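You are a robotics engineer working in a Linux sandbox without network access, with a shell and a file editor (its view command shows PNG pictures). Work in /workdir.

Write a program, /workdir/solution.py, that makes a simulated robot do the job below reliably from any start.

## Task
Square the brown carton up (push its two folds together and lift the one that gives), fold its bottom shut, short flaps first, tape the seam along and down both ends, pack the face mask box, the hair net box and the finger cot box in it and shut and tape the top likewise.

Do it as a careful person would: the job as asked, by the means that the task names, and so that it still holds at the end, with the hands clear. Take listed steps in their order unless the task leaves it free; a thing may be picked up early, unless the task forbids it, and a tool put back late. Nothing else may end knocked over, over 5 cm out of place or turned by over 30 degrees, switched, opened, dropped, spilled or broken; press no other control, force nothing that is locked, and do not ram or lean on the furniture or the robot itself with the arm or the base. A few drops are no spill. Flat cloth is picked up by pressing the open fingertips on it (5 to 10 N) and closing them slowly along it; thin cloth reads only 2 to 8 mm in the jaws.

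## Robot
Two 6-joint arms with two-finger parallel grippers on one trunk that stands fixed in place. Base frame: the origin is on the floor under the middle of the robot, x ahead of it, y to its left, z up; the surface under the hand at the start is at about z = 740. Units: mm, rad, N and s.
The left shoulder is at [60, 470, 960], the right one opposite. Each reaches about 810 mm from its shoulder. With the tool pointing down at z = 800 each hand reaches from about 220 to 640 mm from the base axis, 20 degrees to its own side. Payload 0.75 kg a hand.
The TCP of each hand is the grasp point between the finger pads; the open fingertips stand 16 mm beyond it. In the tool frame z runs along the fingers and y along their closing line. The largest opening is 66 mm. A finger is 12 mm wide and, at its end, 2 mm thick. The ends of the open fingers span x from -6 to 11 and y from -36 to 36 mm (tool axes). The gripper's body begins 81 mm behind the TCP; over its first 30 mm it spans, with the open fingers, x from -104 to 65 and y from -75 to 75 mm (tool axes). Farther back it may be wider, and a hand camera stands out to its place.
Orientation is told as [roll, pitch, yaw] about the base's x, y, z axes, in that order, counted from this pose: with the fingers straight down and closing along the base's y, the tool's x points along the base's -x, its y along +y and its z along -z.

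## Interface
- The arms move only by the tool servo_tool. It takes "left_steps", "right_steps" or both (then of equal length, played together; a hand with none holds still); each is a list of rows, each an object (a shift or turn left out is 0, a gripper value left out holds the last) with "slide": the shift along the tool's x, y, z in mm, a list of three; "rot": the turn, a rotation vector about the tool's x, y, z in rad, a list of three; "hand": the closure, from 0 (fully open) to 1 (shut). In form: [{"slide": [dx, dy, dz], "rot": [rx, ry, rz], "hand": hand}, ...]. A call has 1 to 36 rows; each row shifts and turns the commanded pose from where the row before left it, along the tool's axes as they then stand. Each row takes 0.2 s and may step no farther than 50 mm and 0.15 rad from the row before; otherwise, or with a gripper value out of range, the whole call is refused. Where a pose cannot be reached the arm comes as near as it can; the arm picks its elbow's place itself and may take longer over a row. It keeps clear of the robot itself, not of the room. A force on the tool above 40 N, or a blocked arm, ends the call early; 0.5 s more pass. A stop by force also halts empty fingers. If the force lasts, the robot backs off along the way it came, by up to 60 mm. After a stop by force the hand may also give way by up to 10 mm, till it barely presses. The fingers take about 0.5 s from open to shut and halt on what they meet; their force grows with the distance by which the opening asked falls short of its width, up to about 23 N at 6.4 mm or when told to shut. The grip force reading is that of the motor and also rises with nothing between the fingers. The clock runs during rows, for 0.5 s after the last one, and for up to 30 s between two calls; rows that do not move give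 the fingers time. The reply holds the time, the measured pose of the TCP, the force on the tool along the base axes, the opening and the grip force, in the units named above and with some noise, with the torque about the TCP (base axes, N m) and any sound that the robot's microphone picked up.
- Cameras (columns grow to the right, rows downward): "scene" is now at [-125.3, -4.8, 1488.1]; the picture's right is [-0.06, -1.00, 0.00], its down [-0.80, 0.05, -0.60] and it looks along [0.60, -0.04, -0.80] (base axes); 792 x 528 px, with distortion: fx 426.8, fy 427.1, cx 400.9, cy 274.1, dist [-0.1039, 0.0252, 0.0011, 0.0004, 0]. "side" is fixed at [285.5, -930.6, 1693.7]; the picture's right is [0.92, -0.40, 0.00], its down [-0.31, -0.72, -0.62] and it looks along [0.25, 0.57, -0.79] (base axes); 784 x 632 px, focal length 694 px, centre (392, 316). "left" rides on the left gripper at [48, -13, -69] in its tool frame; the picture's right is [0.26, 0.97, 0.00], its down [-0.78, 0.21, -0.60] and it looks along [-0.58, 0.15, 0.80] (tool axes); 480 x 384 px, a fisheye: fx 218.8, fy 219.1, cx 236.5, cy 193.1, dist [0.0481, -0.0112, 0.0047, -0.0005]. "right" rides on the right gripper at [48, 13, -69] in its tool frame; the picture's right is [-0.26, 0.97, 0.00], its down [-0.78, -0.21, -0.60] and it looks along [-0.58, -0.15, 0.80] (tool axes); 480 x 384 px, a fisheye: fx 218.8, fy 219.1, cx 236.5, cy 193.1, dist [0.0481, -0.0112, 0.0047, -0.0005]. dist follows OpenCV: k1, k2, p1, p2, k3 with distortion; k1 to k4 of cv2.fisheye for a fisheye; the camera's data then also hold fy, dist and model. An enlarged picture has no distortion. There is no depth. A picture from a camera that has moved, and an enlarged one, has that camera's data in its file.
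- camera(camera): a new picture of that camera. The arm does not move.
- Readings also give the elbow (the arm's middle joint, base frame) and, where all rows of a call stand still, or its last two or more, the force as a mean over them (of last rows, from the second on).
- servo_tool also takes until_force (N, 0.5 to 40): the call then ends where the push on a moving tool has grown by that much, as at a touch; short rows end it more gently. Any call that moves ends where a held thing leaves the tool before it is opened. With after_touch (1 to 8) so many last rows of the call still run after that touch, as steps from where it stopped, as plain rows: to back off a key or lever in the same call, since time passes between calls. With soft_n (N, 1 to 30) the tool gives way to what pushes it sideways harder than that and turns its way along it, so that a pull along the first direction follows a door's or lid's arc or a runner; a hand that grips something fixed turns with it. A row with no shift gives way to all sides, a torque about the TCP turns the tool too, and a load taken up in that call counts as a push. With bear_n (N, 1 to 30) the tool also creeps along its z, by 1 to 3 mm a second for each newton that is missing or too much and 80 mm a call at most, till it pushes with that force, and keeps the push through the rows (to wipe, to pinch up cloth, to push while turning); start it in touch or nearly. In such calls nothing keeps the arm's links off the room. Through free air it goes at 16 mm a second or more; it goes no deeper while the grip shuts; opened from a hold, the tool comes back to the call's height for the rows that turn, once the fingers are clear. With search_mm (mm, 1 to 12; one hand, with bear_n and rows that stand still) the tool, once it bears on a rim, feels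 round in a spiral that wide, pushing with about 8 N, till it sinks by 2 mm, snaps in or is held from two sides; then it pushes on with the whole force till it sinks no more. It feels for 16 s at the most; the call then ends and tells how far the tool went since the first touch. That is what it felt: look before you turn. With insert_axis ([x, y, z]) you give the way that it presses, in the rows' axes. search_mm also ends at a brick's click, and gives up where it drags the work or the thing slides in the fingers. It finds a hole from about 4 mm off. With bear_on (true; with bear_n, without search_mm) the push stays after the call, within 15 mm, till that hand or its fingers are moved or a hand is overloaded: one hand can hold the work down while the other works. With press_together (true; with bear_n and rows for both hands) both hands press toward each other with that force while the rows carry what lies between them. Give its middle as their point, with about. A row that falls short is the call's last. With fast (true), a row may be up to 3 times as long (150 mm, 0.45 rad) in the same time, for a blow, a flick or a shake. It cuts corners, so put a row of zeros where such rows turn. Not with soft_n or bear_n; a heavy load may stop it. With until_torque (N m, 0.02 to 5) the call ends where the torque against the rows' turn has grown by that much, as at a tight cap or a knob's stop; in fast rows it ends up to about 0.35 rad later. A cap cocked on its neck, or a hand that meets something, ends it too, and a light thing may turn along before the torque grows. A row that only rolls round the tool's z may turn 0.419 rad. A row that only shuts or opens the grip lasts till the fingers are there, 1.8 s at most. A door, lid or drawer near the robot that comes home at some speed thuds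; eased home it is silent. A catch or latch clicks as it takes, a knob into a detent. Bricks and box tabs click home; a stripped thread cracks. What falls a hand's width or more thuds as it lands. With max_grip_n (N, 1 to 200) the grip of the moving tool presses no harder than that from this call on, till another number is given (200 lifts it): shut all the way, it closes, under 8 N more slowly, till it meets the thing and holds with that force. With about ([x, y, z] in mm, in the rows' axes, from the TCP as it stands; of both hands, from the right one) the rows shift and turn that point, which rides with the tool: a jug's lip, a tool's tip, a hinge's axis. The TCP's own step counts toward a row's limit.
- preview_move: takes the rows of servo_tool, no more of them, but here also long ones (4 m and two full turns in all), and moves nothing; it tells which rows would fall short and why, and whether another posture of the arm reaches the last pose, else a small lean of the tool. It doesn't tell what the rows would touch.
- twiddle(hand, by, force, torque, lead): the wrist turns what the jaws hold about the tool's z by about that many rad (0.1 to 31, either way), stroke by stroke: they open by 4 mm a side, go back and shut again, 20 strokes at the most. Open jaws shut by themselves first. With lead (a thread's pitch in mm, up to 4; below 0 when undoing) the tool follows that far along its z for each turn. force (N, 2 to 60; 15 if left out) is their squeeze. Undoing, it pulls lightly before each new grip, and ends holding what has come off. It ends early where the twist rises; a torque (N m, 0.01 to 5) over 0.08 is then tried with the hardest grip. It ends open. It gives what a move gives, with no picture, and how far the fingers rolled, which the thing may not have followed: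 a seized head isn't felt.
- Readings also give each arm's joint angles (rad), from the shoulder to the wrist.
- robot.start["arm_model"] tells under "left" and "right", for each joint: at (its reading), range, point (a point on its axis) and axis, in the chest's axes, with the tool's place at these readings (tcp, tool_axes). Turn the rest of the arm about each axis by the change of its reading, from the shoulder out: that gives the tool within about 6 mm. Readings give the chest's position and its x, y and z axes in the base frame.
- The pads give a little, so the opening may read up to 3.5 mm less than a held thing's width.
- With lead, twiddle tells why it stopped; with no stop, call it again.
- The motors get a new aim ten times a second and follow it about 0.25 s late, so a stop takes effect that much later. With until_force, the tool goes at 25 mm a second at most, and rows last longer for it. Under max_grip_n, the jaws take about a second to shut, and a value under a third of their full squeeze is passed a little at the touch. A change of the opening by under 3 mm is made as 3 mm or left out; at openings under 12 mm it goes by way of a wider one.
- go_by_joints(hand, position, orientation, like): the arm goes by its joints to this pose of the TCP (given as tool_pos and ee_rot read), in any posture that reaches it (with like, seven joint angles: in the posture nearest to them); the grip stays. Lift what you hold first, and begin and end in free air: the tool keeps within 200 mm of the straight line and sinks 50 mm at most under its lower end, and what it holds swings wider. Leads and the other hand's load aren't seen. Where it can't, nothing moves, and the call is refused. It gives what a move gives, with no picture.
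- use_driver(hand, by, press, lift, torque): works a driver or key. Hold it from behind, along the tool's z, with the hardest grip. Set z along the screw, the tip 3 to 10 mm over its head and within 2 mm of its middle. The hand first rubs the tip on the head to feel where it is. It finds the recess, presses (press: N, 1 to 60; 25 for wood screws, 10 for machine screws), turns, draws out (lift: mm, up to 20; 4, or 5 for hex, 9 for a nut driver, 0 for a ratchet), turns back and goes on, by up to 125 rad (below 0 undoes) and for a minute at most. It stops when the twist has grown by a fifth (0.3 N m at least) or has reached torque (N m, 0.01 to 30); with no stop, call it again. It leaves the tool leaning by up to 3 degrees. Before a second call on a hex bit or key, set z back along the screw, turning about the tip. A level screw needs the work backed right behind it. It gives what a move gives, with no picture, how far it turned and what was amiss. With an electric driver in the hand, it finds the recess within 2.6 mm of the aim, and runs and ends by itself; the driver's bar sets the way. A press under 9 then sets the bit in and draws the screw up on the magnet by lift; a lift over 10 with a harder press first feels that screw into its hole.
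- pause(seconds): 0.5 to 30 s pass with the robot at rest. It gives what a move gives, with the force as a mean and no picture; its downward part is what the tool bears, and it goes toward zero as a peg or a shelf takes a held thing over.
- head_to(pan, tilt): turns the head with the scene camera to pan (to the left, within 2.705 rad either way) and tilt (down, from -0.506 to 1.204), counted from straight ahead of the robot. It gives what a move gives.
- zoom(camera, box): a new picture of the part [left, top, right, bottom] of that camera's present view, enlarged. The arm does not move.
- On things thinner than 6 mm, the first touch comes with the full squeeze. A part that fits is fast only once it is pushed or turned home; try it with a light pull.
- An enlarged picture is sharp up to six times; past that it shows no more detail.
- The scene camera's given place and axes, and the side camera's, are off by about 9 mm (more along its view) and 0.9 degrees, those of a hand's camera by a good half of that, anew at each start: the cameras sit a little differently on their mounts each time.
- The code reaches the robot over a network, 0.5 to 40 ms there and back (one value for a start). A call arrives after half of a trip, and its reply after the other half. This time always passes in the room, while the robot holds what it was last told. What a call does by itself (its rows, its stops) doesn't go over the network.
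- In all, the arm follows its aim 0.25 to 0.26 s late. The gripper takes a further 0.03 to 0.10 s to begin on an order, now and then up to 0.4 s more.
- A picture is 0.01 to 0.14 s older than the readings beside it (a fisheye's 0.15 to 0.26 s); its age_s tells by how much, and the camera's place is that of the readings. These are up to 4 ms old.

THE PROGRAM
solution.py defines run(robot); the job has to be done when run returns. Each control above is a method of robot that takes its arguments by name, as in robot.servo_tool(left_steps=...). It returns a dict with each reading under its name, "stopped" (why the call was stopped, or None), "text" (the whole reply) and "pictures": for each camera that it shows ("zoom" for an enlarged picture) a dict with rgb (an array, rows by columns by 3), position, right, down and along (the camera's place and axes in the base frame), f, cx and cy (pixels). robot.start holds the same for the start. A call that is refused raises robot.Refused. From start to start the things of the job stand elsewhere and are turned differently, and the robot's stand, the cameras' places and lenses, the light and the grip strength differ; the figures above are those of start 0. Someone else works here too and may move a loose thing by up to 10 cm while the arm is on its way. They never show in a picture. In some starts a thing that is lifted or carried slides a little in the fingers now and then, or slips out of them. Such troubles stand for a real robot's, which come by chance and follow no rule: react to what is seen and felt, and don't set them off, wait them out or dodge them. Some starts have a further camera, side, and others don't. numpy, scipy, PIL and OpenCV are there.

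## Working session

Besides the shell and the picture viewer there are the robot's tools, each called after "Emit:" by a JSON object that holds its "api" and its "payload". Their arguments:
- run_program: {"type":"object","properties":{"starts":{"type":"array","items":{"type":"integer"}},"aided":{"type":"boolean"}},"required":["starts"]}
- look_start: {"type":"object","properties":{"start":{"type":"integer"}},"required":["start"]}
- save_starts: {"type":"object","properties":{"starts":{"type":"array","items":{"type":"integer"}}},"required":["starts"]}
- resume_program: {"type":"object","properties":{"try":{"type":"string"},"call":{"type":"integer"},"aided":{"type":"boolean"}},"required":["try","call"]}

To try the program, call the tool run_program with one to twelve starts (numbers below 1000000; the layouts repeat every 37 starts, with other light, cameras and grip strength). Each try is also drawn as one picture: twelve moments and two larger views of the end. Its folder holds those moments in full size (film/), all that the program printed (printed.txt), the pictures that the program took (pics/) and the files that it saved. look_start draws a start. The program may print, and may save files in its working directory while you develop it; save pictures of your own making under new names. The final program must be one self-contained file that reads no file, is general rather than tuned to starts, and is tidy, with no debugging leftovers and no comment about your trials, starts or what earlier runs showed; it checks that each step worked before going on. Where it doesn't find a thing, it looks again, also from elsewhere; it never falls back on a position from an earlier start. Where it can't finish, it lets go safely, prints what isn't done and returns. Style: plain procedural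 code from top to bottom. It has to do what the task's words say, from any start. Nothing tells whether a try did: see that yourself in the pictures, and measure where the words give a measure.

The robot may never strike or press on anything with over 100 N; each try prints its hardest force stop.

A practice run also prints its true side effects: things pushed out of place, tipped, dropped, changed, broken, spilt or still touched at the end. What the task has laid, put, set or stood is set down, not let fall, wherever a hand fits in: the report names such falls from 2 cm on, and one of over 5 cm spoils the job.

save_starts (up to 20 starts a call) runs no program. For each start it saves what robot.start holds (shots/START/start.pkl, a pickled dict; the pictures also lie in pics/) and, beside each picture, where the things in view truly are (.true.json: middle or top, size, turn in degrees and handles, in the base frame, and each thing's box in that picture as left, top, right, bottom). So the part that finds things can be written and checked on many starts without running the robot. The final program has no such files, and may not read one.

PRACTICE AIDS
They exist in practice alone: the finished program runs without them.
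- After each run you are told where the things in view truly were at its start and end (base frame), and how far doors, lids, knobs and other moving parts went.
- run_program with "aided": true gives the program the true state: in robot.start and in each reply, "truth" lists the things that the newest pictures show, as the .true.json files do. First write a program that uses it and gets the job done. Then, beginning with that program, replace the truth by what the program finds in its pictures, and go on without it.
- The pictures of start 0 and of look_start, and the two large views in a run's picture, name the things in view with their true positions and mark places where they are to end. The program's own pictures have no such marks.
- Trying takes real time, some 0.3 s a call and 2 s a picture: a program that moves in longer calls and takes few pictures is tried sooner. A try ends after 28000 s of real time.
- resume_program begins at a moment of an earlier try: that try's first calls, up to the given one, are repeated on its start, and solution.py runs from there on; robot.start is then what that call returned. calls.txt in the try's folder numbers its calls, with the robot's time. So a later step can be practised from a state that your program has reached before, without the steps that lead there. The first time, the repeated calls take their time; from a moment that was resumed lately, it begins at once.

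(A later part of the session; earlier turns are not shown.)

```bash
cd /workdir; cat dev/s4.py dev/t1.py
```

```text
# ---------------------------------------------------------------- turning over and packing

def flipping_rolls(hand):
    """The right hand rolls the carton either way round, while it spins on the left fingertips."""
    if hand == 'left':
        return [lambda e, t: lean(-e, 82)]
    return [lambda e, t, way=way: turn(e, way * 180 * (1 - t)) @ lean(e, 99 - 18 * t) for way in (-1, 1)]


def flipping_stations(c, e, c2, e2):
    return turning_stations(vec(*c[:2], BOTTOM_UP - 24), e, vec(*c2[:2], UPRIGHT + 24), e2, 915)


def gun_rest():
    """A place for the gun, its present one if that will do, where it is not in the way of turning the carton over."""
    def cost(place):
        return np.linalg.norm(place_change(S['place']['tape gun'], place) * (1, 1, 2)) / 1500

    def merit(place):
        yield from gun_room(place)
        S['things'].update(gun_blocks(place))
        yield best_roll('right', flipping_rolls('right'), flipping_stations(*S['work'], *S['work'])[::2])[0] / 0.7
        yield min(slack('right', raising(place))[0], slack('right', laying(place, HANGING))[0]) / 0.2

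    things = dict(S['things'])
    S['things']['carton'] = upright(S['work'][0] + Z * BOTTOM_UP, S['work'][1], (126, 90, 137))
    place = best_of([S['place']['tape gun']] + [vec(x, y, yaw) for x in range(400, 561, 20) for y in range(-680, -440, 20) for yaw in (0, 20)], cost, merit); plan_note('gun', place, cost, merit)
    S['things'] = things
    return place


def flip(c2, e2):
    """Turns the carton on its taped bottom."""
    park(*HANDS)
    c, e, _, _ = find_standing(BOTTOM_UP, [90] * 4)
    S['things']['carton'] = upright(vec(*c[:2], TABLE), e, (126, 90, 190))
    move([aim('left')], [aim('right')], grip={'left': 0, 'right': 60})
    turn_over({h: flipping_rolls(h) for h in HANDS}, flipping_stations(c, e, c2, e2))
    S['things']['carton'], S['place']['carton'] = upright(vec(*c2[:2], UPRIGHT), e2, (126, 90, 140)), vec(*c2[:2], azimuth(e2))


def size_of(name):
    return S['size'].get(name, BOXES[name])


def hold_box(hand, name, centre, axes):
    """Notes where a box is in a hand's own frame; axes has its length, width and height as columns."""
    p, R = pose(hand)
    centre = centre + axes[:, 1] * ((p - centre) @ axes[:, 1])
    S['box'] = R.T @ (centre - p), R.T @ axes
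    S['held'][hand] = np.array([np.r_[R.T @ (centre + axes[:, 0] * k * (BOXES[name][0] / 2 - 22) - p), 36] for k in (-1, 0, 1)])


def box_at(centre, axes):
    """The pose of the hand that has the box, for the box to be at a place."""
    R = axes @ S['box'][1].T
    return centre - R @ S['box'][0], R


def in_carton(p):
    c, axes, half = S['things']['carton']
    return bool((np.abs(axes @ (p - c)) < half)[:2].all())


def box_grips(name, b, d):
    """The ways to grip a box, the best first: its ease, the hand, the level direction that the hand leans to, and by how much.
    The left hand leans outward on one end and leaves the other end to the right hand, which alone reaches into the carton."""
    grips = [('right', n, 0) for n in (d, -d)] + [('left', n, tilt) for tilt in (52, 45, 35) for n in (d, -d) if not in_carton(b)]
    if in_carton(b):
        grips = [g for g in grips if g[1] @ (b - S['things']['carton'][0]) >= 0]
    eases = [ease(g[0], [shifted(on_box(b, *g), Z * up) for up in (70, 0)], 66, ('table', 'tray', name) + ('carton',) * in_carton(b))[0] for g in grips]; say('grips', np.round(eases, 1))
    return [g for _, g in sorted(zip(eases, grips), key=lambda t: -min(t[0], 0.8) + (t[1][0] == 'left') * (52 - t[1][2]) / 80)]


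def on_box(b, hand, n, tilt):
    return b + n * 28 * SIDE[hand] + Z * 5, lean(n, tilt)


def grasp(hand, name):
    """Shuts a hand gently on a box; the opening tells which side of it is up."""
    jaws(hand, 0, max_grip_n=10); bnote('gripped', name, hand)
    if not BOXES[name][2] - 6 < width(hand) < BOXES[name][1] + 5:
        raise Failed('the %s box was missed' % name)
    S['size'][name] = BOXES[name][[0, 1, 2] if width(hand) + 1 > BOXES[name][1:].mean() else [0, 2, 1]]


def pick_box(name):
    def hover(b, d):
        grip[:] = next(g for g in box_grips(name, b, d) if g[0] == hand)
        enter(hand, [shifted(on_box(b, *grip), Z * up) for up in (height, 0)], grip=66, rest=3)

    grip, (b, d) = [], find_box(name)
    hand, height = box_grips(name, b, d)[0][0], 200 if in_carton(b) else 70
    b, d = hovering(lambda **options: find_box(name, **options), hover, hand)
    n, axes = d * np.sign(d @ grip[1]), S['things'][name][1].T
    at = on_box(b, hand, n, grip[2])
    go(hand, shifted(at, Z * (height - 25)))
    settle(hand)
    go(hand, at, step=10, rest=1)
    settle(hand)
    grasp(hand, name)
    del S['things'][name]
    hold_box(hand, name, b, axes if n @ d > 0 else axes * (-1, -1, 1))
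    go(hand, shifted(at, Z * (height + 10)), step=15); bnote('lifted', name, hand)


def find_held_box(name, hand, pic):
    """Measures where a box is that a hand holds; returns its middle and axes."""
    def placed(x):
        return p + R @ S['box'][0] + axes @ x[:3], axes @ rotm(np.radians(x[3:]))

    def draw(x):
        return drawn(pic, [corners(slab(placed(x)[0], placed(x)[1].T, size_of(name) / 2))])

    p, R = pose(hand)
    axes = R @ S['box'][1]
    x, _, bad = fit(pic, box_in(pic, name), draw, np.zeros(6), (8, 8, 6, 2, 7, 2), (48, 24, 12, 6, 3)); held_note(name, pic, draw(x), x, bad, placed(x)[0])
    return placed(x * (bad < 0.6))


def hand_over(name):
    """Shows the box to the right hand, which takes it by its free end."""
    def taking(back):
        return centre + axes @ vec(-27 - back, 0, 6 + back * 0.65), axes @ lean(X, 0)

    centre, axes = vec(390, 10, 950), turn(X, 18) @ level(Y)
    travel('left', box_at(centre, axes), pace=0.08)
    travel('right', taking(75), grip=66)
    settle(*HANDS)
    drive({'right': [S['q']['right']] * 2})
    centre, axes = find_held_box(name, 'left', hand_look('right'))
    go('right', taking(40))
    settle('right'); bnote('shown', name, 'left')
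    go('right', taking(0), step=10, rest=1)
    settle('right')
    grasp('right', name)
    hold_box('right', name, centre, axes)
    unload('left')
    jaws('left', 66)
    go('left', backed(aim('left'), 110), step=20); bnote('taken', name, 'right')


def berth(name):
    """Where a box goes in the carton, along it and above its floor: the first one left, another on it if the flaps will shut, and one right."""
    taken = list(S['packed'].values())
    if not taken:
        return -52, 0
    first = size_of(next(iter(S['packed'])))[2]
    if not any(floor for _, floor in taken) and (first + size_of(name)[2] < 87 or len(taken) > 1):
        return -52, first
    return 63, 0


def stow(name, c, e):
    """Lowers the box in the right hand into the carton, lets go, and looks whether it lies there."""
    def at(s, z):
        return box_at(c + n * s + Z * (z + size_of(name)[2] / 2 - 45), level(n))

    along, floor = berth(name)
    n = e * np.sign(along)
    enter('right', [at(40, 215), at(abs(along), floor)], pace=0.08)
    go('right', at(40, 130), step=15)
    settle('right'); bnote('over', name, 'right')
    go('right', at(40, 100), at(abs(along), 90), at(abs(along), floor + 12), step=10); bnote('in', name, 'right')
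    go('right', at(abs(along), floor - 3), step=4, rest=1); bnote('down', name, 'right')
    jaws('right', 66)
    unload('right')
    S['place'][name + ' box'] = vec(*(c + e * along)[:2], azimuth(e))
    go('right', at(abs(along), floor + 45), at(40, 130), at(40, 200), step=15, rest=2); bnote('left', name, 'right')
    pic, top = hand_look('right'), c + e * along + Z * (floor + size_of(name)[2] - 45)
    share = sampled(pic, box_in(pic, name), top + table_grid(range(-15, 16, 5), range(-15, 16, 5), 0)).mean(); held_note(name, pic, drawn(pic, [corners(upright(top, e, (15, 15, 1)))]), vec(share * 100), 0, top)
    if share < 0.3:
        raise Failed('the %s box is not seen in the carton' % name)
    S['packed'][name] = along, floor


def pack(name):
    """Takes a box from wherever it is, on the table or in a hand, and lays it in the carton."""
    for h in HANDS:
        if holding(h) and width(h) < 25:
            unload(h)
            S['fallen'].add(name)
    for h in HANDS[::-1]:
        if not holding(h):
            if width(h) < 60:
                jaws(h, 66)
                go(h, backed(aim(h), 60), step=15)
            park(h)
    c, e, _, _ = find_standing(UPRIGHT, [0] * 4, free=[h for h in HANDS if not holding(h)])
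    S['things']['carton'] = upright(c, e, (126, 90, 140))
    if not any(map(holding, HANDS)):
        pick_box(name)
    if holding('left'):
        hand_over(name)
    stow(name, c, e)

def retried(times, action, *arguments):
    for left in range(times)[::-1]:
        try:
            return action(*arguments)
        except Failed as why:
            if not left:
                raise
            print('once more, because', why); say(S['n'], 'AGAIN', why)


def prepare():
    S['things']['clutter'] = upright((450, 0, TABLE), X, (300, 900, 70))
    park(*HANDS)
    face_table()
    views = []
    for _ in range(2):
        survey(views)
        find_things()
        map_table()
        S['work'] = work_place()
        lay_out(*S['work'])
    S['rest'] = gun_rest()


def square(grips):
    park(*HANDS)
    lock_square(*square_up(lay_out(*S['work']), *next(grips)))


def shut(z, creased):
    park(*HANDS)
    c, e, shear, flaps = find_standing(z, (42 * creased, 0, 0, 0))
    fold_short_flaps(c, e, creased)
    fold_long_flaps(c, e)
    park('right')
    S['tacked'] = False


def test(robot):
    if 'STATE' in globals():
        restore(robot)
        exec(PATCH)
    else:
        begin(robot)
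    stages = [prepare, lambda: retried(4, square, iter(((10, 15), (8.5, 20), (11.5, 18), (10, 22)))), lambda: stand_up(*S['work']), lambda: shut(BOTTOM_UP, True),
              lambda: retried(3, tape, BOTTOM_UP, 'rest'), lambda: flip(*S['work']), lambda: [retried(5, pack, name) for name in BOXES if name not in S['packed']],
              lambda: shut(UPRIGHT, False), lambda: retried(3, tape, UPRIGHT, 'home'), lambda: park(*HANDS)]
    first = S.get('stage', -1) + 1
    for S['stage'] in range(first, LAST_STAGE + 1):
        say(S.get('n', 0), 'MARK', S['stage'])
        stages[S['stage']]()
    print('done')


LAST_STAGE, PATCH = 9, ''
```

```bash
cd /workdir; cat dev/s1.py dev/s2.py
```

```text
# ---------------------------------------------------------------- choosing where to work

def place_change(a, b):
    """The shift and the shorter turn, in degrees, from one place on the table to another."""
    return vec(b[0] - a[0], b[1] - a[1], (b[2] - a[2] + 180) % 360 - 180)


def footprint(c, e, half):
    """Points on the table along the sides of an oblong, as balls without size."""
    rim = vec(*[(i, j, 0) for t in np.linspace(-1, 1, 15) for s in (-1, 1) for i, j in ((t, s), (s, t))]) * (*half, 0)
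    return np.column_stack([vec(*c[:2], TABLE + 9) + rim @ level(e).T, np.zeros(len(rim))])


def room_for(c, e, half):
    """How far an oblong on the table stays from the other things on it."""
    return gap_to(footprint(c, e, half), [(p, A, h + Z * 30) for name, (p, A, h) in S['things'].items() if name not in ('carton', *FIXED)])


def map_table():
    """Notes which spots belong to the table's top, which is paler than the floor beyond its edges."""
    pic = look(WHOLE_TABLE)
    S['table'] = cv2.medianBlur(np.uint8(sampled(pic, pic['light'], table_grid(np.arange(0, 900, 5), np.arange(-900, 600, 5))) > 0.56), 7)


def on_table(points):
    cells = np.int32((vec(*points)[:, :2] + (-8, 900)) / 5)
    return bool(S['table'][tuple(np.clip(cells, 0, np.subtract(S['table'].shape, 1)).T)].all())


def best_of(places, cost, merit):
    """The place with the highest merit, which is 1 at most, less its cost."""
    best = (-99, None)
    for place in sorted(places, key=cost):
        if 1 - cost(place) <= best[0]:
            break
        value = 1
        for part in merit(place):
            value = min(value, part)
            if value - cost(place) <= best[0]:
                break
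        best = max(best, (value - cost(place), place), key=lambda b: b[0])
    return best[1]


def work_place():
    """Where the standing carton is within both arms' reach, on the table and clear of the tray."""
    def cost(place):
        return (((vec(*place) - (365, -195, -65)) / (110, 90, 14)) ** 2).sum()

    def merit(place):
        c, e = vec(*place[:2], UPRIGHT), heading(place[2])
        yield 1 if on_table([c - X * 62]) else -9
        yield (room_for(c, e, (128, 93)) + 4) / 24
        yield ease('left', [squeeze('left', lean(-e, 82), c + Z * 24, e, gap) for gap in (0, 35)], 0)[0]

    x, y, yaw = best_of([(x, y, yaw) for x in range(325, 470, 10) for y in range(-275, -130, 10) for yaw in range(-74, -55, 3)], cost, merit); plan_note('work', (x, y, yaw), cost, merit)
    return vec(x, y, 0), heading(yaw)


def squaring_place(flat, c2, e2):
    """Where the flat carton is best squared up, which may be where it lies, and how far it is to slide along as it opens."""
    def cost(place):
        away = np.linalg.norm(place_change(flat, place) * (1, 1, 3))
        return (((vec(*place) - (385, -200, -85, 65)) / (350, 250, 70, 120)) ** 2).sum() + (away > 0) * (0.12 + away / 2000)

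    def merit(place):
        c, e = vec(*place[:2], TABLE), heading(place[2])
        fold, shift, tube = c - e * 205, place[3], c + e * (place[3] - 85) + Z * 88.5
        yield 1 if on_table([c + e * s - X * 45 for s in (-170, 170)]) and c[0] - 137 * abs(e[1]) - 205 * abs(e[0]) > 190 else -9
        yield (room_for(c, e, (207, 137)) + 12) / 24
        yield ease('left', squaring_poses('left', fold, e, shift), 0)[0]
        yield ease('right', squaring_poses('right', fold, e, shift)[:2], 0)[0]
        yield ease('right', squaring_poses('right', fold, e, shift)[2:], 66)[0]
        yield ease('left', creasing_poses(tube, e), 0)[0]
        for h in HANDS:
            yield best_roll(h, standing_rolls(h), standing_stations(tube, e, 86, c2, e2)[::2])[0]

    places = [tuple(flat)] + [(x, y, yaw) for x in range(330, 530, 20) for y in range(-330, -90, 15) for yaw in range(-112, -55, 8)]
    best = best_of([(*place, shift) for place in places for shift in (65, 85, 105)], cost, merit); plan_note('square', best, cost, merit)
    return best[:3], best[3]


# ---------------------------------------------------------------- squaring up and standing

def drag_way(start, goal):
    """Places through which the flat carton can slide to its goal without meeting anything."""
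    goal = start + place_change(start, goal)

    def room(a, b):
        return min(room_for(x, heading(x[2]), (207, 137)) for x in np.linspace(a, b, 12)[1:])

    rng = np.random.default_rng(0)
    ways = [[goal]] + [[start + (goal - start) * rng.random() + rng.normal(0, 1, 3) * (45, 45, 12), goal] for _ in range(120)]
    enough = min(15, room(start, start), room(goal, goal))
    return max(ways, key=lambda way: min(enough, *map(room, [start] + way, way)) - np.abs(np.diff([start] + way, axis=0) * (1, 1, 3)).sum() / 100 - len(way))


def drag(goal):
    """Slides the flat carton toward a place under the right fingertips; or, if it is there, turns it under those of both hands."""
    def on(hand, x, z):
        p = vec(*x[:2], TABLE + z) + heading(x[2]) * spots[hand]
        return reaching(hand, p, np.interp(math.hypot(p[0] - 60, p[1] - 470), (630, 750), (0, 40)) * (hand == 'left'))

    def play(places, z, **options):
        move(**{h: [on(h, x, z) for x in places] for h in spots}, **options)

    change = place_change(S['place']['carton'], goal)
    turning = np.linalg.norm(change[:2]) < max(12, 2 * abs(change[2])) and abs(change[2]) > 2.5
    spots = {'left': -180, 'right': 130} if turning else {'right': 20}
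    hovering(find_flat, lambda c, e: [travel(h, on(h, S['place']['carton'], 60), grip=0) for h in spots])
    start = S['place']['carton']
    way = [start + np.clip(change, (-15, -15, -35), (15, 15, 35))] if turning else drag_way(start, vec(*goal[:2], start[2]))
    play([start], 22)
    play([start], 8, step=5, rest=1, push={h: -Z * 5 for h in spots})
    for x, x2 in zip([start] + way, way):
        lead = {h: unit(on(h, x2, 0)[0] - on(h, x, 0)[0]) * 2 - Z * 5 for h in spots}
        play([x], 8, push=lead)
        play(np.linspace(x, x2, 6), 8, step=12, spin=0.06, rest=2)
    play(way[-1:], 16, rest=1, push={h: NOTHING for h in spots})
    play(way[-1:], 70)
    S['place']['carton'], S['things']['carton'] = way[-1], upright((*way[-1][:2], TABLE), heading(way[-1][2]), (207, 137, 14))
    park(*spots)


def lay_out(c2, e2):
    """Slides the flat carton till it lies well for squaring up; returns how far it is to slide along as it opens."""
    for _ in range(10):
        find_flat()
        goal, shift = squaring_place(S['place']['carton'], c2, e2)
        if np.abs(place_change(S['place']['carton'], goal) / (6, 6, 2.5)).max() < 1:
            break
        drag(goal)
    return shift


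def slant(e, deg):
    """Tool axes with the fingers pointing down and, by deg, toward e; the jaws close along e."""
    return frame(e * sin(deg) - Z * cos(deg), x=np.cross(e, Z))


def stopping(fold, e, s, z, deg):
    """The left hand's pose with its shut fingertips s beyond the left fold and z above the table."""
    return tip(fold + e * (s - 2) + Z * z, slant(e, deg))


def hooking(fold, e, s, z, half=33):
    """The right hand's pose with its outer fingertip, half from the TCP, s beyond the left fold and z above the table."""
    R = slant(e, -10)
    return tip(fold + e * s + Z * z, R, (2.5, half * np.sign(R[:, 1] @ e), 16))


def squaring_poses(hand, fold, e, shift):
    """The outermost poses of a hand in squaring up, from where it hovers."""
    if hand == 'left':
        return [stopping(fold, e, *s) for s in ((-12, 45, 24), (-8, 1, 24), (shift - 2, 1, 44), (shift - 28, 8, 32), (shift - 28, 50, 40), (shift - 60, 100, 40))]
    return [hooking(fold, e, *s) for s in ((428, 45, 0), (428, 0, 0), (418, 11), (shift + 160, 155))]


def touch_table(hand, at):
    """Lowers shut fingertips on the table; returns how much higher than reckoned they stand."""
    go(hand, shifted(at, Z * 8))
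    go(hand, shifted(at, -Z * 2), step=4, rest=2, push=-Z * 4)
    p, R = pose(hand)
    go(hand, shifted(at, Z * 35), push=NOTHING)
    return min((p + R @ vec(x, y, 16))[2] for x in (-3.5, 8.5) for y in (-2, 2)) - TABLE


def square_up(shift, height, newtons):
    """Pushes the folds together, lifts the right one till the tube stands square, and keeps hold of it there."""
    def hover(c, e):
        for h in HANDS:
            enter(h, squaring_poses(h, c - e * 205, e, shift), grip=0)

    def stop(s, z, deg=24):
        return stopping(fold, e, s, z, deg)

    def hook(s, z):
        return hooking(fold, e, s, z + lift)

    def strut(deg, newtons):
        return {'left': e * (newtons * cos(deg) + 1) - Z * 2, 'right': -newtons * (e * cos(deg) + Z * sin(deg))}

    def off(hand):
        return pose(hand)[0] + pose(hand)[1][:, 2] * 16 - aim(hand)[0] - aim(hand)[1][:, 2] * 16

    def check():
        if abs((off('right') - off('left')) @ e - snug) > 25:
            move([aim('left')], [shifted(hook(440, 30), off('left') * (1, 1, 0))], step=12, push={h: NOTHING for h in HANDS})
            move([shifted(aim('left'), Z * 60 - e * 10)], [shifted(aim('right'), Z * 60)])
            raise Failed('the carton does not open')

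    c, e = hovering(find_flat, hover)
    fold = c - e * 205
    lift = touch_table('right', hooking(fold, e, 428, 0, 0)); note('touch %.1f' % lift)
    move([stop(-14, 25)], [hook(424, 35)], grip={'right': 66})
    move([stop(-12, 5)], [hook(422, 15)], step=8)
    move([stop(-10, 1)], [hook(420, height)], step=3, rest=1, push={'left': -Z * 2})
    move([stop(0, 1)], [hook(412, height)], step=3, rest=1)
    z = height
    for _ in range(8):
        high = z + off('right')[2] - height
        if abs(high) < 0.8:
            break
        z -= np.clip(high * 0.7, -1.5, 1.5)
        go('right', hook(412, z), rest=1)
    move([stop(0, 1)], [hook(410, z)], rest=2, push=strut(0, newtons)); note('pressed z%.1f' % (z + off('right')[2]), HANDS)
    snug = np.clip((off('right') - off('left')) @ e, -10, 10)
    move([stop(0, 1)], [hook(410, 26)], step=4, rest=2); note('lifted', HANDS)
    last = vec(7, 0, 24)
    for *now, newtons in ((20, 0, 24, 10), (35, 0, 24, 6), (60, shift - 35, 30, 2), (75, shift, 40, 2), (93, shift, 44, 2)):
        if now[0] < 70:
            check()
        way = np.linspace(last, now, 4)[1:]
        move([stop(s - 2 * (d > 35), 1.5, t) for d, s, t in way], [hook(s + 240 + 170 * cos(d), 4.5 + 170 * sin(d)) for d, s, t in way],
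             step=10, push=strut(now[0], newtons))
        last = now; note('arc %d %.0f' % (now[0], (off('right') - off('left')) @ e - snug), HANDS)
    go('right', aim('right'), rest=1, push=strut(93, 13)['right'])
    go('left', *[stop(shift - s, z, deg) for s, z, deg in ((16, 3, 38), (28, 8, 32), (28, 50, 40), (60, 100, 40))], step=20, push=NOTHING)
    for angles, newtons in (((105,), 6), ((112, 118), 3), ((105, 94), 4)):
        go('right', *[hook(shift + 240 + 170 * cos(d), 4.5 + 170 * sin(d)) for d in angles], step=10, push=-Z * newtons - e); note('over')
    go('right', aim('right'), rest=1, push=-Z * 14)
    return fold + e * (shift + 120) + Z * 88.5, e


def creasing(c, e, deg, off):
    """The left hand's pose with its fingertips off the lying tube's left bottom flap, when that is folded in by deg."""
    a = np.cross(Z, e)
    out, swing = -e * cos(deg) - a * sin(deg), np.interp(deg, (0, 45, 90), (0, 10, 35))
    return tip(c - e * 121.75 - a * 47 + (e * sin(deg) - a * cos(deg)) * 68 + out * off + Z * 15, lean(-e * cos(swing) - a * sin(swing), 75))


def creasing_poses(c, e):
    return [creasing(c, e, *s) for s in ((0, 40), (45, 4), (90, 4))]


def lock_square(c, e):
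    """Creases the left bottom flap of the lying tube inward, which keeps the tube from falling flat again."""
    a = np.cross(Z, e)
    S['things']['carton'], S['place']['carton'] = upright(c, e, (128, 137, 90)), vec(*c[:2], azimuth(e))
    enter('left', creasing_poses(c, e))
    go('left', creasing(c, e, 0, 15))
    go('left', *[creasing(c, e, d, 4) for d in (0, 15, 30, 45)], step=15, push=(e + a) * 2.5)
    go('left', *[creasing(c, e, d, 4) for d in (60, 75, 90)], step=12, rest=2, push=a * 4.5); note('locked', HANDS)
    go('left', *[creasing(c, e, d, 10) for d in (70, 50, 25, 0)], creasing(c, e, 0, 40), step=25, push=NOTHING)
    go('right', shifted(aim('right'), Z * 30), step=8, push=NOTHING)
    go('right', shifted(aim('right'), Z * 40 + e * 60)); note('free')


def squeeze(hand, R, p, e, gap):
    """The pose with a hand's fingertips gap away from its end wall, on the line through p along e."""
    d = e * SIDE[hand]
    return tip(p - d * (123.5 + gap), R, (2.5 + np.clip(R[:, 0] @ d * 30, -6, 6), 0, 16))


def turning_stations(p, e, p2, e2, height):
    """The squeezed line's point and direction, the share of the turn done and the fingers' gap, from before lifting to after setting down."""
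    up, up2 = vec(*p[:2], height), vec(*p2[:2], height)
    return [(p, e, 0, 35)] + [(up + (up2 - up) * t, unit(e + (e2 - e) * t), t, 0) for t in np.linspace(0, 1, 13)] + [(p2, e2, 1, 30)]


def best_roll(hand, rolls, stations):
    """The ease and the first joint angles of the best of a hand's rolls, and that roll; a roll gives the tool's axes along the turn."""
    best = (-99,)
    for roll in rolls:
        if best[0] < 1:
            tried = ease(hand, [squeeze(hand, roll(e, t), p, e, gap) for p, e, t, gap in stations])
            best = best if tried[0] <= best[0] else (*tried, roll)
    return best


def turn_over(rolls, stations):
    """Squeezes the end walls, turns the carton in the air and sets it down."""
    def play(stations, newtons=None, **options):
        way = {h: [squeeze(h, chosen[h](e, t), p, e, gap) for p, e, t, gap in stations] for h in HANDS}
        move(**way, push=None if newtons is None else {h: stations[-1][1] * SIDE[h] * newtons for h in HANDS}, **options)

    (p, e, *_), *air, (p2, e2, *_) = stations
    chosen = {}
    for h in HANDS:
        value, q, chosen[h] = best_roll(h, rolls[h], stations); say('roll %s %d %.2f' % (h, rolls[h].index(chosen[h]), value))
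        if q is None:
            raise Failed('the %s arm cannot turn the carton here' % h)
        travel(h, q)
    play([(p, e, 0, 12)])
    settle(*HANDS)
    play([(p, e, 0, 0)], step=5, rest=1); note('near', HANDS)
    play([(p, e, 0, 0)], 9, rest=2); note('pinch', HANDS)
    play(air[:1], step=15); note('up')
    for k in (1, 5, 9):
        play(air[k:k + 4], 9, step=15, spin=0.1)
    note('rolled', HANDS)
    play([(p2 + Z * 25, e2, 1, 0)], step=15)
    play([(p2 - Z * 2, e2, 1, 0)], step=6, rest=1); note('low', HANDS)
    play([(p2 - Z * 2, e2, 1, 3)], 0, rest=2)
    play([(p2 + Z * 5, e2, 1, 20), (p2 + Z * 40, e2, 1, 30)], step=10); note('free')


def standing_rolls(hand):
    firsts = (90, 60) if hand == 'left' else (90, 60, 30, 0, -20)
    return [lambda e, t, first=first: turn(e, first - 90 * t) @ lean(-e * SIDE[hand], 90) for first in firsts]


def standing_stations(c, e, shear, c2, e2):
    return turning_stations(c + Z * 40 + e * 40 * cos(shear), e, vec(*c2[:2], BOTTOM_UP) + np.cross(Z, e2) * 40, e2, 955)


def stand_up(c2, e2):
    """Stands the lying tube on its top flaps at the work place."""
    park(*HANDS)
    c, e, shear = find_tube()
    if shear < 70:
        raise Failed('the carton does not stay square')
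    move([aim('left')], [aim('right')], grip={'left': 60, 'right': 60})
    turn_over({h: standing_rolls(h) for h in HANDS}, standing_stations(c, e, shear, c2, e2))
    S['things']['carton'], S['place']['carton'] = upright(vec(*c2[:2], BOTTOM_UP), e2, (126, 90, 137)), vec(*c2[:2], azimuth(e2))

# ---------------------------------------------------------------- shutting one end

def on_flap(c, e, n, deg, r, off=0):
    """A point on the flap of the wall that faces n, folded in by deg: r from its crease and off above its middle plane."""
    crease = c + n * 121.75 + Z * 47 if abs(n @ e) > 0.5 else c + n * 86.75 + Z * 51
    return crease + (Z * cos(deg) - n * sin(deg)) * r + (n * cos(deg) + Z * sin(deg)) * off


def swing_flap(hand, place, n, angles, newtons, most):
    """Pushes the flap of the wall that faces n through the angles, with more force where the hand lags behind."""
    for first, deg in zip(angles, angles[1:]):
        way = -n * cos(deg) - Z * sin(deg)
        go(hand, *[place(d) for d in np.linspace(first, deg, 3)], step=10, rest=1, push=way * newtons)
        for _ in range(4):
            lag = (aim(hand)[0] - pose(hand)[0]) @ way
            if lag < 5 or newtons >= most:
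                break
            newtons = min(most, newtons + 0.25 * lag)
            go(hand, aim(hand), rest=1, push=way * newtons)
        newtons += 0.25 * min(lag, 0); note('swing %d %.1f lag %.0f' % (deg, newtons, lag))
        if lag > 15:
            raise Failed('a flap does not fold')


def caging(c, e, h, tilt=0, opening=3.5):
    """The right hand astride the back flap, its inner fingertip h above the crease."""
    a, M = np.cross(Z, e), turn(e, tilt)
    return in_line('right', on_flap(c, e, a, 0, 0) + e * 62 + M @ (Z * h - a * (opening / 2 - 1.75)), M @ -a)


def fold_short_flaps(c, e, creased):
    """Folds both short flaps and leans the back flap over them. Ends with the right hand holding the back flap."""
    a = np.cross(Z, e)
    S['things']['carton'] = upright(c, e, (126, 90, 137))

    def right(deg, off):
        return tip(on_flap(c, e, e, deg, np.interp(deg, (0, 45), (62, 70)), off) - a * 52, turn(e, -22) @ lean(e, np.interp(deg, (0, 90), (30, 0))))

    def left(deg, off, across=-8):
        return reaching('left', on_flap(c, e, -e, deg, 56 + 8 * (across > 0), off) + a * across, 50)

    pinch = tip(on_flap(c, e, -a, 0, 61) - e * 60, lean(-e, 40))
    travel('left', backed(pinch, 70), grip=30)
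    travel('right', shifted(right(0, 40), Z * 30), grip=0)
    go('left', backed(pinch, 40))
    settle('left')
    go('left', pinch, step=10, rest=1)
    jaws('left', 0, max_grip_n=200); note('pinched', ['left'])
    go('right', right(0, 15))
    swing_flap('right', lambda deg: right(deg, 5), e, (0, 20, 50, 80, 108), 4, 9)
    go('right', *[right(d, 8) for d in (85, 65, 45)], step=20, push=NOTHING)
    go('right', (vec(*right(45, 8)[0][:2], caging(c, e, 102)[0][2]), lean(e, 0)), caging(c, e, 102), grip=30)
    settle('right')
    go('right', caging(c, e, 58), step=12, rest=1)
    jaws('right', 0, max_grip_n=200); note('back', ['right'])
    jaws('left', 40)
    go('left', backed(pinch, 80))
    if not creased:
        go('left', left(0, 45, 0), left(0, 30, 50), left(0, 15, 50), grip=0)
        swing_flap('left', lambda deg: left(deg, 5, 50), -e, (0, 20, 50, 78), 3.5, 9)
        go('left', *[left(d, 8, 50) for d in (60, 40, 25)], step=20, push=NOTHING)
    go('left', shifted(left(30, 25), Z * 30 * creased), grip=16)
    go('left', left(30, 10))
    go('left', *[left(d, 4) for d in np.linspace(40, 92, 7)], step=12, rest=2, push=-Z * 6); note('left', ['left'])
    go('right', caging(c, e, 58, 0, 24), grip=30, rest=2)
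    go('right', caging(c, e, -6, 0, 24), step=8, rest=2, push=-Z * 4); note('cage', ['right'])
    go('right', *[caging(c, e, -6, t, 24) for t in np.linspace(7, 56, 8)], spin=0.07, rest=1, push=-Z * 6); note('tilt', ['right'])
    go('left', left(80, 8), left(80, 15), shifted(left(80, 15), Z * 20), step=10, push=NOTHING)
    go('left', shifted(left(80, 15), Z * 90 - e * 120)); note('off')


def fold_long_flaps(c, e):
    """Brings the back flap down, then the front flap. Ends with the left fingers pressing on both."""
    a = np.cross(Z, e)

    def nip(deg, out=0):
        return tip(on_flap(c, e, a, deg, 62) - e * (101 + out), frame(e, x=a * sin(deg) - Z * cos(deg)))

    def leaving(r):
        return in_line('right', on_flap(c, e, a, 43, r, -4) + e * 62, turn(e, 36) @ -a)

    def press(deg, off):
        return tip(on_flap(c, e, a, deg, 54, off) + e * 5, lean(-a, 0))

    def front(deg, off):
        return reaching('left', on_flap(c + slid, e, -a, deg, np.interp(deg, (40, 90), (70, 62)), off) + a * 31 - e * 72, 50)

    travel('left', nip(43, 70), grip=44)
    go('left', nip(43, 35))
    settle('left')
    go('left', nip(43), step=10, rest=1)
    jaws('left', 0); note('nip', ['left'])
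    go('right', leaving(10), step=8, spin=0.08, push=NOTHING, grip=40)
    go('right', leaving(60), leaving(120), step=15); note('out')
    go('left', *[nip(d) for d in (50, 60, 70, 78)], spin=0.08, rest=2); note('rolled', ['left'])
    S['things']['carton'] = upright(c, e, (126, 90, 80))
    S['things']['flap'] = upright(c - a * 87 + Z * 94, e, (120, 10, 46))
    travel('right', shifted(press(80, 10), Z * 70))
    go('right', press(80, 15))
    settle('right')
    go('right', press(80, 2), step=6, rest=1, push=-Z * 5); note('on', ['right'])
    jaws('left', 10)
    go('left', nip(78, 40), step=10)
    go('right', press(90, 2), step=6, rest=1, push=-Z * 17); note('down', ['right'])
    slid = (pose('right')[0] - aim('right')[0]) * vec(1, 1, 0)
    go('left', nip(60, 80))
    travel('left', shifted(front(0, 28), Z * 30 - e * 100), grip=60)
    go('left', shifted(front(0, 28), Z * 30 - e * 75), front(0, 28))
    go('left', front(0, 6), step=10)
    swing_flap('left', lambda deg: front(deg, 2), -a, (0, 12, 30, 50, 70, 86), 6.5, 13)
    go('left', front(90, 2), rest=2, push=-Z * 16); note('straddle', ['left'])
    go('right', shifted(press(90, 2), Z * 60), step=10, push=NOTHING); note('away')
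    del S['things']['flap']
    S['things']['carton'] = upright(vec(*c[:2], TABLE), e, (126, 90, c[2] + 55 - TABLE))
```

```bash
cd /workdir; cat dev/s3.py; cat dev/cal.py
```

```text
# ---------------------------------------------------------------- the tape gun

ROLLER, BALANCE, PIVOT, SPOT = vec(105, -57, 0), vec(-60, -12, 0), vec(0, 0, 8), vec(-110, -27, 1)
HANGING = vec(-128, -27, 1, -44, 0, 0)
GUN = vec(*[(29 * cos(d), 29 * sin(d), 0, 32) for d in range(0, 360, 60)], (60, -40, 0, 34), (105, -50, 0, 30), (-70, -27, 0, 19), (-170, -27, 0, 19))


def gun_in_hand(grip):
    """The gun's hub and axes in the tool's frame. A grip is the spot of the handle under the pads,
    the fingers' angle to the handle, and two angles of play."""
    axes = lean(-X, 90 - grip[3]).T @ turn(Z, grip[4]) @ turn(X, grip[5])
    return PIVOT - axes @ grip[:3], axes


def hold_gun(grip):
    hub, axes = gun_in_hand(grip)
    S['grip'], S['load']['right'], S['point']['right'] = grip, (0.45, hub + axes @ BALANCE), hub + axes @ ROLLER
    S['held']['right'] = np.column_stack([hub + GUN[:, :3] @ axes.T, GUN[:, 3]])


def find_held_gun():
    """Measures how the gun sits in the right hand."""
    def placed(grip):
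        hub, axes = gun_in_hand(grip)
        return p + R @ hub, R @ axes

    p, R = pose('right')
    pic, tried = look(around(gun_solids(*placed(S['grip'])), 50)), []
    for deg in (0, -12, 12, -26, 26):
        tried.append(fit(pic, gun_in(pic), lambda x: drawn(pic, gun_solids(*placed(x))), S['grip'] * (1, 0, 1, 1, 0, 0) + (0, -27, 0, deg, 0, 0),
                         (10, 4, 4, 6, 1.2, 2), (48, 24, 12, 6, 3), lambda x: drawn(pic, gun_covers(*placed(x)))))
        if tried[-1][2] < 0.4:
            break
    grip, _, bad = min(tried, key=lambda t: t[2]); gun_note(pic, grip, bad, placed)
    if bad > 0.6:
        raise Failed('the tape gun cannot be seen in the hand')
    hold_gun(grip)


def over_gun(place, spot=SPOT, dip=0, deg=85, slid=0):
    """The hand's pose, with the fingers at deg to the handle, when the gun points down by dip and its nose has slid back on the table."""
    hub, axes = lying_gun(place)
    nose = vec(117, 0, -29)
    return tip(hub + axes @ (nose - X * slid + turn(Y, dip) @ (spot - nose)), lean(-axes[:, 0], 90 - deg - dip), PIVOT)


def raising(place):
    """The poses that raise the lying gun till it hangs nose down."""
    way = [over_gun(place, SPOT, dip, 85 - dip * 1.3, 1.2 * min(dip, 45)) for dip in (0, 15, 30, 45, 60, 75)]
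    return way + [(way[-1][0] + Z * 50, R) for R in (way[-1][1], lean(-heading(place[2]), 52))]


def laying(place, grip):
    """The poses that stand the hanging gun on its nose and lower it on its side."""
    def at(dip, up=0):
        return shifted(over_gun(place, grip[:3], dip, np.interp(dip, (0, 72), (88, grip[3]))), Z * up)

    return [at(82, 80), at(72, 25)] + [at(dip) for dip in (72, 58, 45, 30, 15, 5)] + [at(0, -2)]


def gun_room(place):
    """Whether a place is on the table, and how far the gun would be from the other things there, as a merit."""
    hub, axes = lying_gun(place)
    yield 1 if on_table([hub + axes @ vec(*p, 0) for p in ((-110, -50), (0, -80), (120, -90), (60, 60))]) else -9
    B = np.column_stack([hub + GUN[:, :3] @ axes.T, GUN[:, 3]])
    yield gap_to(B, [block for name, block in S['things'].items() if 'gun' not in name and name != 'table']) / 25


def gun_ground(place):
    """The place nearest to the given one where the arm is at ease in raising and laying the gun."""
    def cost(ground):
        return np.linalg.norm(place_change(place, ground) * (1, 1.3, 2.5)) / 500

    def merit(ground):
        yield from gun_room(ground)
        yield slack('right', raising(ground))[0] / 0.2
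        yield slack('right', laying(ground, HANGING))[0] / 0.2

    grounds = [vec(*place) + (x, y, yaw) for x in range(-150, 181, 30) for y in range(-120, 121, 30) for yaw in range(-45, 46, 15)]
    ground = best_of(grounds, cost, merit); plan_note('ground', ground, cost, merit)
    return ground


def grip_gun():
    """Grips the handle of the lying gun lightly from above; returns where the gun lies."""
    def hover(hub, u):
        enter('right', [backed(over_gun(S['place']['tape gun']), mm) for mm in (90, 0)], grip=56, rest=2)

    for _ in range(3):
        hovering(find_gun, hover, 'right', ['right'])
        place = S['place']['tape gun']
        go('right', backed(over_gun(place), 45))
        settle('right')
        go('right', over_gun(place), step=10, rest=1)
        settle('right')
        jaws('right', 0, max_grip_n=8); note('gripped', ['right'])
        if 15 < width('right') < 28:
            for name in gun_blocks(place):
                del S['things'][name]
            S.setdefault('home', place)
            return place
        leave_gun(place)
    raise Failed('the tape gun was missed')


def slide_gun(start, goal, spot=SPOT):
    """Slides the gripped gun along the table."""
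    change = place_change(start, goal)
    if np.abs(change).max() > 1:
        way = [shifted(over_gun(start + change * t, spot), Z * 3) for t in np.linspace(0, 1, 7)]
        go('right', *way, over_gun(goal, spot), step=12, spin=0.06, rest=2, grip=0, max_grip_n=200); note('slid', ['right'])


def leave_gun(place):
    jaws('right', 56)
    go('right', backed(aim('right'), 90), step=15)
    S['things'].update(gun_blocks(place))
    S['place']['tape gun'] = vec(*place)


def take_gun():
    """Lifts the gun by its handle so lightly that it swings nose down, then grips it hard."""
    place = grip_gun()
    ground = gun_ground(place)
    slide_gun(place, ground)
    if np.abs(ground - place).max() > 1:
        leave_gun(ground)
        ground = grip_gun()
    hold_gun(vec(*SPOT, 40, 0, 0))
    go('right', *raising(ground)[1:-2], step=12)
    hold_gun(HANGING)
    go('right', *raising(ground)[-2:], step=12, spin=0.06, rest=2)
    jaws('right', 0, max_grip_n=200); note('hard', ['right'])
    find_held_gun()


def put_gun(place):
    """Lays the gun on its side and slides it to a place, again if a look shows that it doesn't lie there."""
    ground = gun_ground(place)
    enter('right', laying(ground, S['grip']), pace=0.06, rest=2)
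    find_held_gun()
    way = laying(ground, S['grip'])
    go('right', *way[:2], step=20, spin=0.08)
    go('right', way[2], step=6); note('nose', ['right'])
    unload('right')
    go('right', *way[3:-1], step=12, spin=0.08)
    go('right', way[-1], step=5, rest=2); note('laid', ['right'])
    slide_gun(ground, place, S['grip'][:3])
    for _ in range(3):
        leave_gun(place)
        park('right')
        find_gun()
        if np.linalg.norm(place_change(S['place']['tape gun'], place) * (1, 1, 2)) < 25:
            return
        slide_gun(grip_gun(), place)
    leave_gun(place)


# ---------------------------------------------------------------- taping

def gun_at(c, e, s, h, dip):
    """The right hand's pose with the roller s along the seam and h above it, the handle leaning ahead by dip."""
    u, w = -Z * cos(dip) - e * sin(dip), np.cross(Z, e)
    G = np.column_stack([u, np.cross(w, u), w])
    hub, axes = gun_in_hand(S['grip'])
    return c + e * s + w * (S['aside'] - 4 * cos(dip)) + Z * (52.75 + h) - G @ (ROLLER + axes.T @ hub), G @ axes.T


def carry_gun(c, e, *stations, step=25):
    go('right', *[gun_at(c, e, *s) for s in stations], step=step, spin=0.08, rest=2)


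def stroke(c, e, start, end, dip, push, rips):
    """Rolls tape from start to end; again, harder and a little to either side, until it is heard to rip off the roll."""
    off, aside = -unit(vec(push @ e, push[2])) * 24, S['aside']
    for more, shift in ((1, 0), (1.2, -8), (1.2, 8), (1.4, 0), (1.3, -20), (1.3, 20)):
        S['aside'], S['heard'] = np.clip(aside + shift, -22, 22), []
        go('right', gun_at(c, e, *(start + off), dip), step=12, rest=1)
        settle('right', within=3); gnote(c, e, start + off)
        go('right', gun_at(c, e, *start, dip), step=6, rest=2, push=push * more); gnote(c, e, start)
        go('right', gun_at(c, e, *end, dip), step=4, rest=1); gnote(c, e, end)
        laid = ' '.join(S['heard']).split('snap')[-1].count('rip')
        go('right', gun_at(c, e, *(end + off), dip), step=8, push=NOTHING)
        if laid >= rips:
            return
    S['aside'] = aside
    raise Failed('the tape does not stick')


def brace(c, e):
    """Presses the left fingertips on the back flap, clear of the gun's way, so that the carton doesn't slide."""
    a = np.cross(Z, e)
    at = tip(c - e * 75 + a * 68 + Z * 55, lean(-e * cos(40) + a * sin(40), 58) @ turn(Z, -90))
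    travel('left', shifted(at, Z * 30), grip=0)
    settle('left')
    go('left', at, step=6, rest=2, push=-Z * 22); note('brace', ['left'])


def let_up():
    go('left', shifted(aim('left'), Z * 35), step=8, push=NOTHING)


def tack(c, e):
    """Joins the long flaps by a short strip, so that the left hand can leave the seam."""
    enter('right', [gun_at(c, e, *s) for s in ((200, 70, 25), (-35, 55, 45), (95, 4, 45))], pace=0.06)
    carry_gun(c, e, (-35, 55, 45))
    find_held_gun()
    stroke(c, e, vec(-40, 4), vec(95, 4), 45, -Z * 5, 4)
    S['tacked'] = True


def lay_strip(c, e):
    """Lays one strip up the left wall, along the seam and down the right wall."""
    enter('right', [gun_at(c, e, *s) for s in ((60, 130, 30), (-100, 70, 0), (-165, -30, -8))], pace=0.06, rest=2)
    find_held_gun()
    let_up()
    brace(c, e)
    carry_gun(c, e, (-100, 70, 0), (-165, 45, -8), (-165, -34, -8), step=20)
    stroke(c, e, vec(-124, -36), vec(-124, 0), -8, e * 9.5, 2)
    carry_gun(c, e, (-155, 0, -8), (-150, 34, 0), step=12)
    stroke(c, e, vec(-104, 11), vec(126, 11), 10, -Z * 5, 6)
    carry_gun(c, e, (130, 42, 30), (145, 42, 84), step=20)
    find_held_gun()
    carry_gun(c, e, (160, 25, 84), step=12)
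    stroke(c, e, vec(136, -4), vec(136, -45), 84, -e * 7, 2)
    carry_gun(c, e, (240, -10, 50), (260, 40, 20), step=20)
    let_up()


def tape_run(pic, start, along, across, length):
    """The share of a line on the carton on which the picture shows tape."""
    P = start + np.arange(6, length, 4)[:, None, None] * along + np.arange(-64, 65, 4)[:, None] * across
    colour = np.log(sampled(pic, pic['smooth'], P) + 5)
    middle, sides = np.median(colour[:, 13:20], 1), [np.median(colour[:, k:k + 5], 1) for k in (0, 28)]
    unlike = np.min([np.linalg.norm(middle - side, axis=1) for side in sides], axis=0); tape_note(pic, P, unlike)
    return np.mean(unlike > 0.07)


def is_taped(z):
    """Looks whether tape lies along the seam and down both end walls."""
    park(*HANDS)
    c, e, _, _ = find_standing(z, [90] * 4)
    a, top = np.cross(Z, e), c + Z * 53
    runs = [tape_run(look(corners(upright(top, e, (130, 95, 5)))), top - e * 120, e, a, 236)]
    for h in HANDS:
        n = -e * SIDE[h]
        travel(h, tip(top + n * 225 + Z * 50, lean(n, 55)), grip=66, rest=3)
        runs.append(tape_run(hand_look(h), top + n * 123.5 - Z * 4, -Z, a, 46))
    return min(runs) > 0.89


def tape(z, rest):
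    """Tapes the shut end, on which the left hand presses till it is tacked, and lays the gun down."""
    if not S['tacked']:
        go('left', aim('left'), rest=1, push=-Z * 16)
    if holding('right') and width('right') < 15:
        unload('right')
    if holding('right'):
        go('right', shifted(aim('right'), Z * 70), step=12, push=NOTHING)
        put_gun(S[rest])
    c, e, _, _ = find_standing(z, [90] * 4, free=['right'])
    S['things']['carton'], S['aside'] = upright(vec(*c[:2], TABLE), e, (126, 90, z + 55 - TABLE)), 0
    take_gun()
    if not S['tacked']:
        tack(c, e)
    lay_strip(c, e)
    put_gun(S[rest])
    if not is_taped(z):
        raise Failed('the tape does not lie along the seam and down both ends')

# ---------------------------------------------------------------- calibration

def camera_error(view, x):
    """How a camera must be moved to see the flat carton where it was taken to lie, given the errors x of robot and carton."""
    hand, q, pic, flat, batch = view
    shift, R = x[:3], rotm(np.radians(x[3:6]))
    if hand:
        mount, bias = x[6:30].reshape(2, 2, 6)[HANDS.index(hand)]
        shift, R = hand_camera_error(hand, q, pic, mount, np.radians(bias))
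    dx, dy, yaw = x[30 + 3 * batch:][:3]
    back, arm = turn(Z, -yaw), pic['position'] - vec(*flat[:2], 0)
    return np.r_[back @ (arm + shift - vec(dx, dy, 0)) - arm, np.degrees(rotv(back @ R))]


def adjust(views):
    """Finds the scene camera's error, and each arm's camera error and joint offsets, that explain all views of the flat carton."""
    spread = np.r_[[6.5] * 3, [0.55] * 3, np.tile([4, 4, 6] + [0.35] * 3 + [0.8] * 3 + [2.5] * 3, 2), np.tile([30, 30, 5], views[-1][4] + 1)]
    x = spread * 0
    for reaches, leeway in (((48, 24, 12, 6), 20), ((12, 6, 3), 8), ((3,), 8)):
        sightings = []
        for view in views:
            pic, solids = view[2], lying_solids(*view[3])
            seen, weight, bad = fit(pic, card_in(pic), lambda d: drawn(moved(pic, d), solids), camera_error(view, x),
                                    np.repeat((leeway, leeway / 5), 3), reaches)
            doubt = np.linalg.inv(weight + np.eye(6) * 1e-4) + np.diag([0.3] * 3 + [0.005] * 3)
            if bad < 0.3:
                sightings.append((view, seen, np.linalg.cholesky(np.linalg.inv(doubt)).T))
        if min(sum(s[0][0] == h for s in sightings) for h in HANDS) < 3:
            return None

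        def misfit(x):
            off = np.array([weight @ (camera_error(view, x) - seen) for view, seen, weight in sightings])
            size = (off * off).sum(1, keepdims=True) / 4 + 1e-9
            return np.r_[x / spread / 2, (off * np.sqrt(np.log1p(size) / size)).ravel()]

        x = least_squares(misfit, x, x_scale=spread, ftol=1e-4).x
    cal_note(x, views, sightings, misfit)
    return x


def survey(views):
    """Adds views of the flat carton from all three cameras to the earlier ones, and calibrates arms and cameras by them."""
    for _ in range(3):
        c, e = find_flat()
        flat, batch = S['place']['carton'], views[-1][4] + 1 if views else 0
        new = [(None, None, moved(S['picture'], -S['scene']), flat, batch)]
        for h in HANDS:
            for q in viewpoints(h, c, 7):
                travel(h, q, grip=66, rest=3, pace=0.12)
                pic = hand_view(h)
                new.append((h, joints(h) - S['bias'][h], pic, flat, batch))
            park(h)
        c2, e2 = find_flat()
        x = adjust(views + new) if np.linalg.norm(c2 - c) + 200 * np.linalg.norm(e2 - e) < 5 else None
        if x is not None:
            views += new
            S['scene'] = x[:6]
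            for h, (mount, bias) in zip(HANDS, x[6:30].reshape(2, 2, 6)):
                S['q'][h] = S['q'][h] + np.radians(bias) - S['bias'][h]
                S['mount'][h], S['bias'][h] = mount, np.radians(bias)
            return
    raise Failed('the cameras cannot be calibrated')
```

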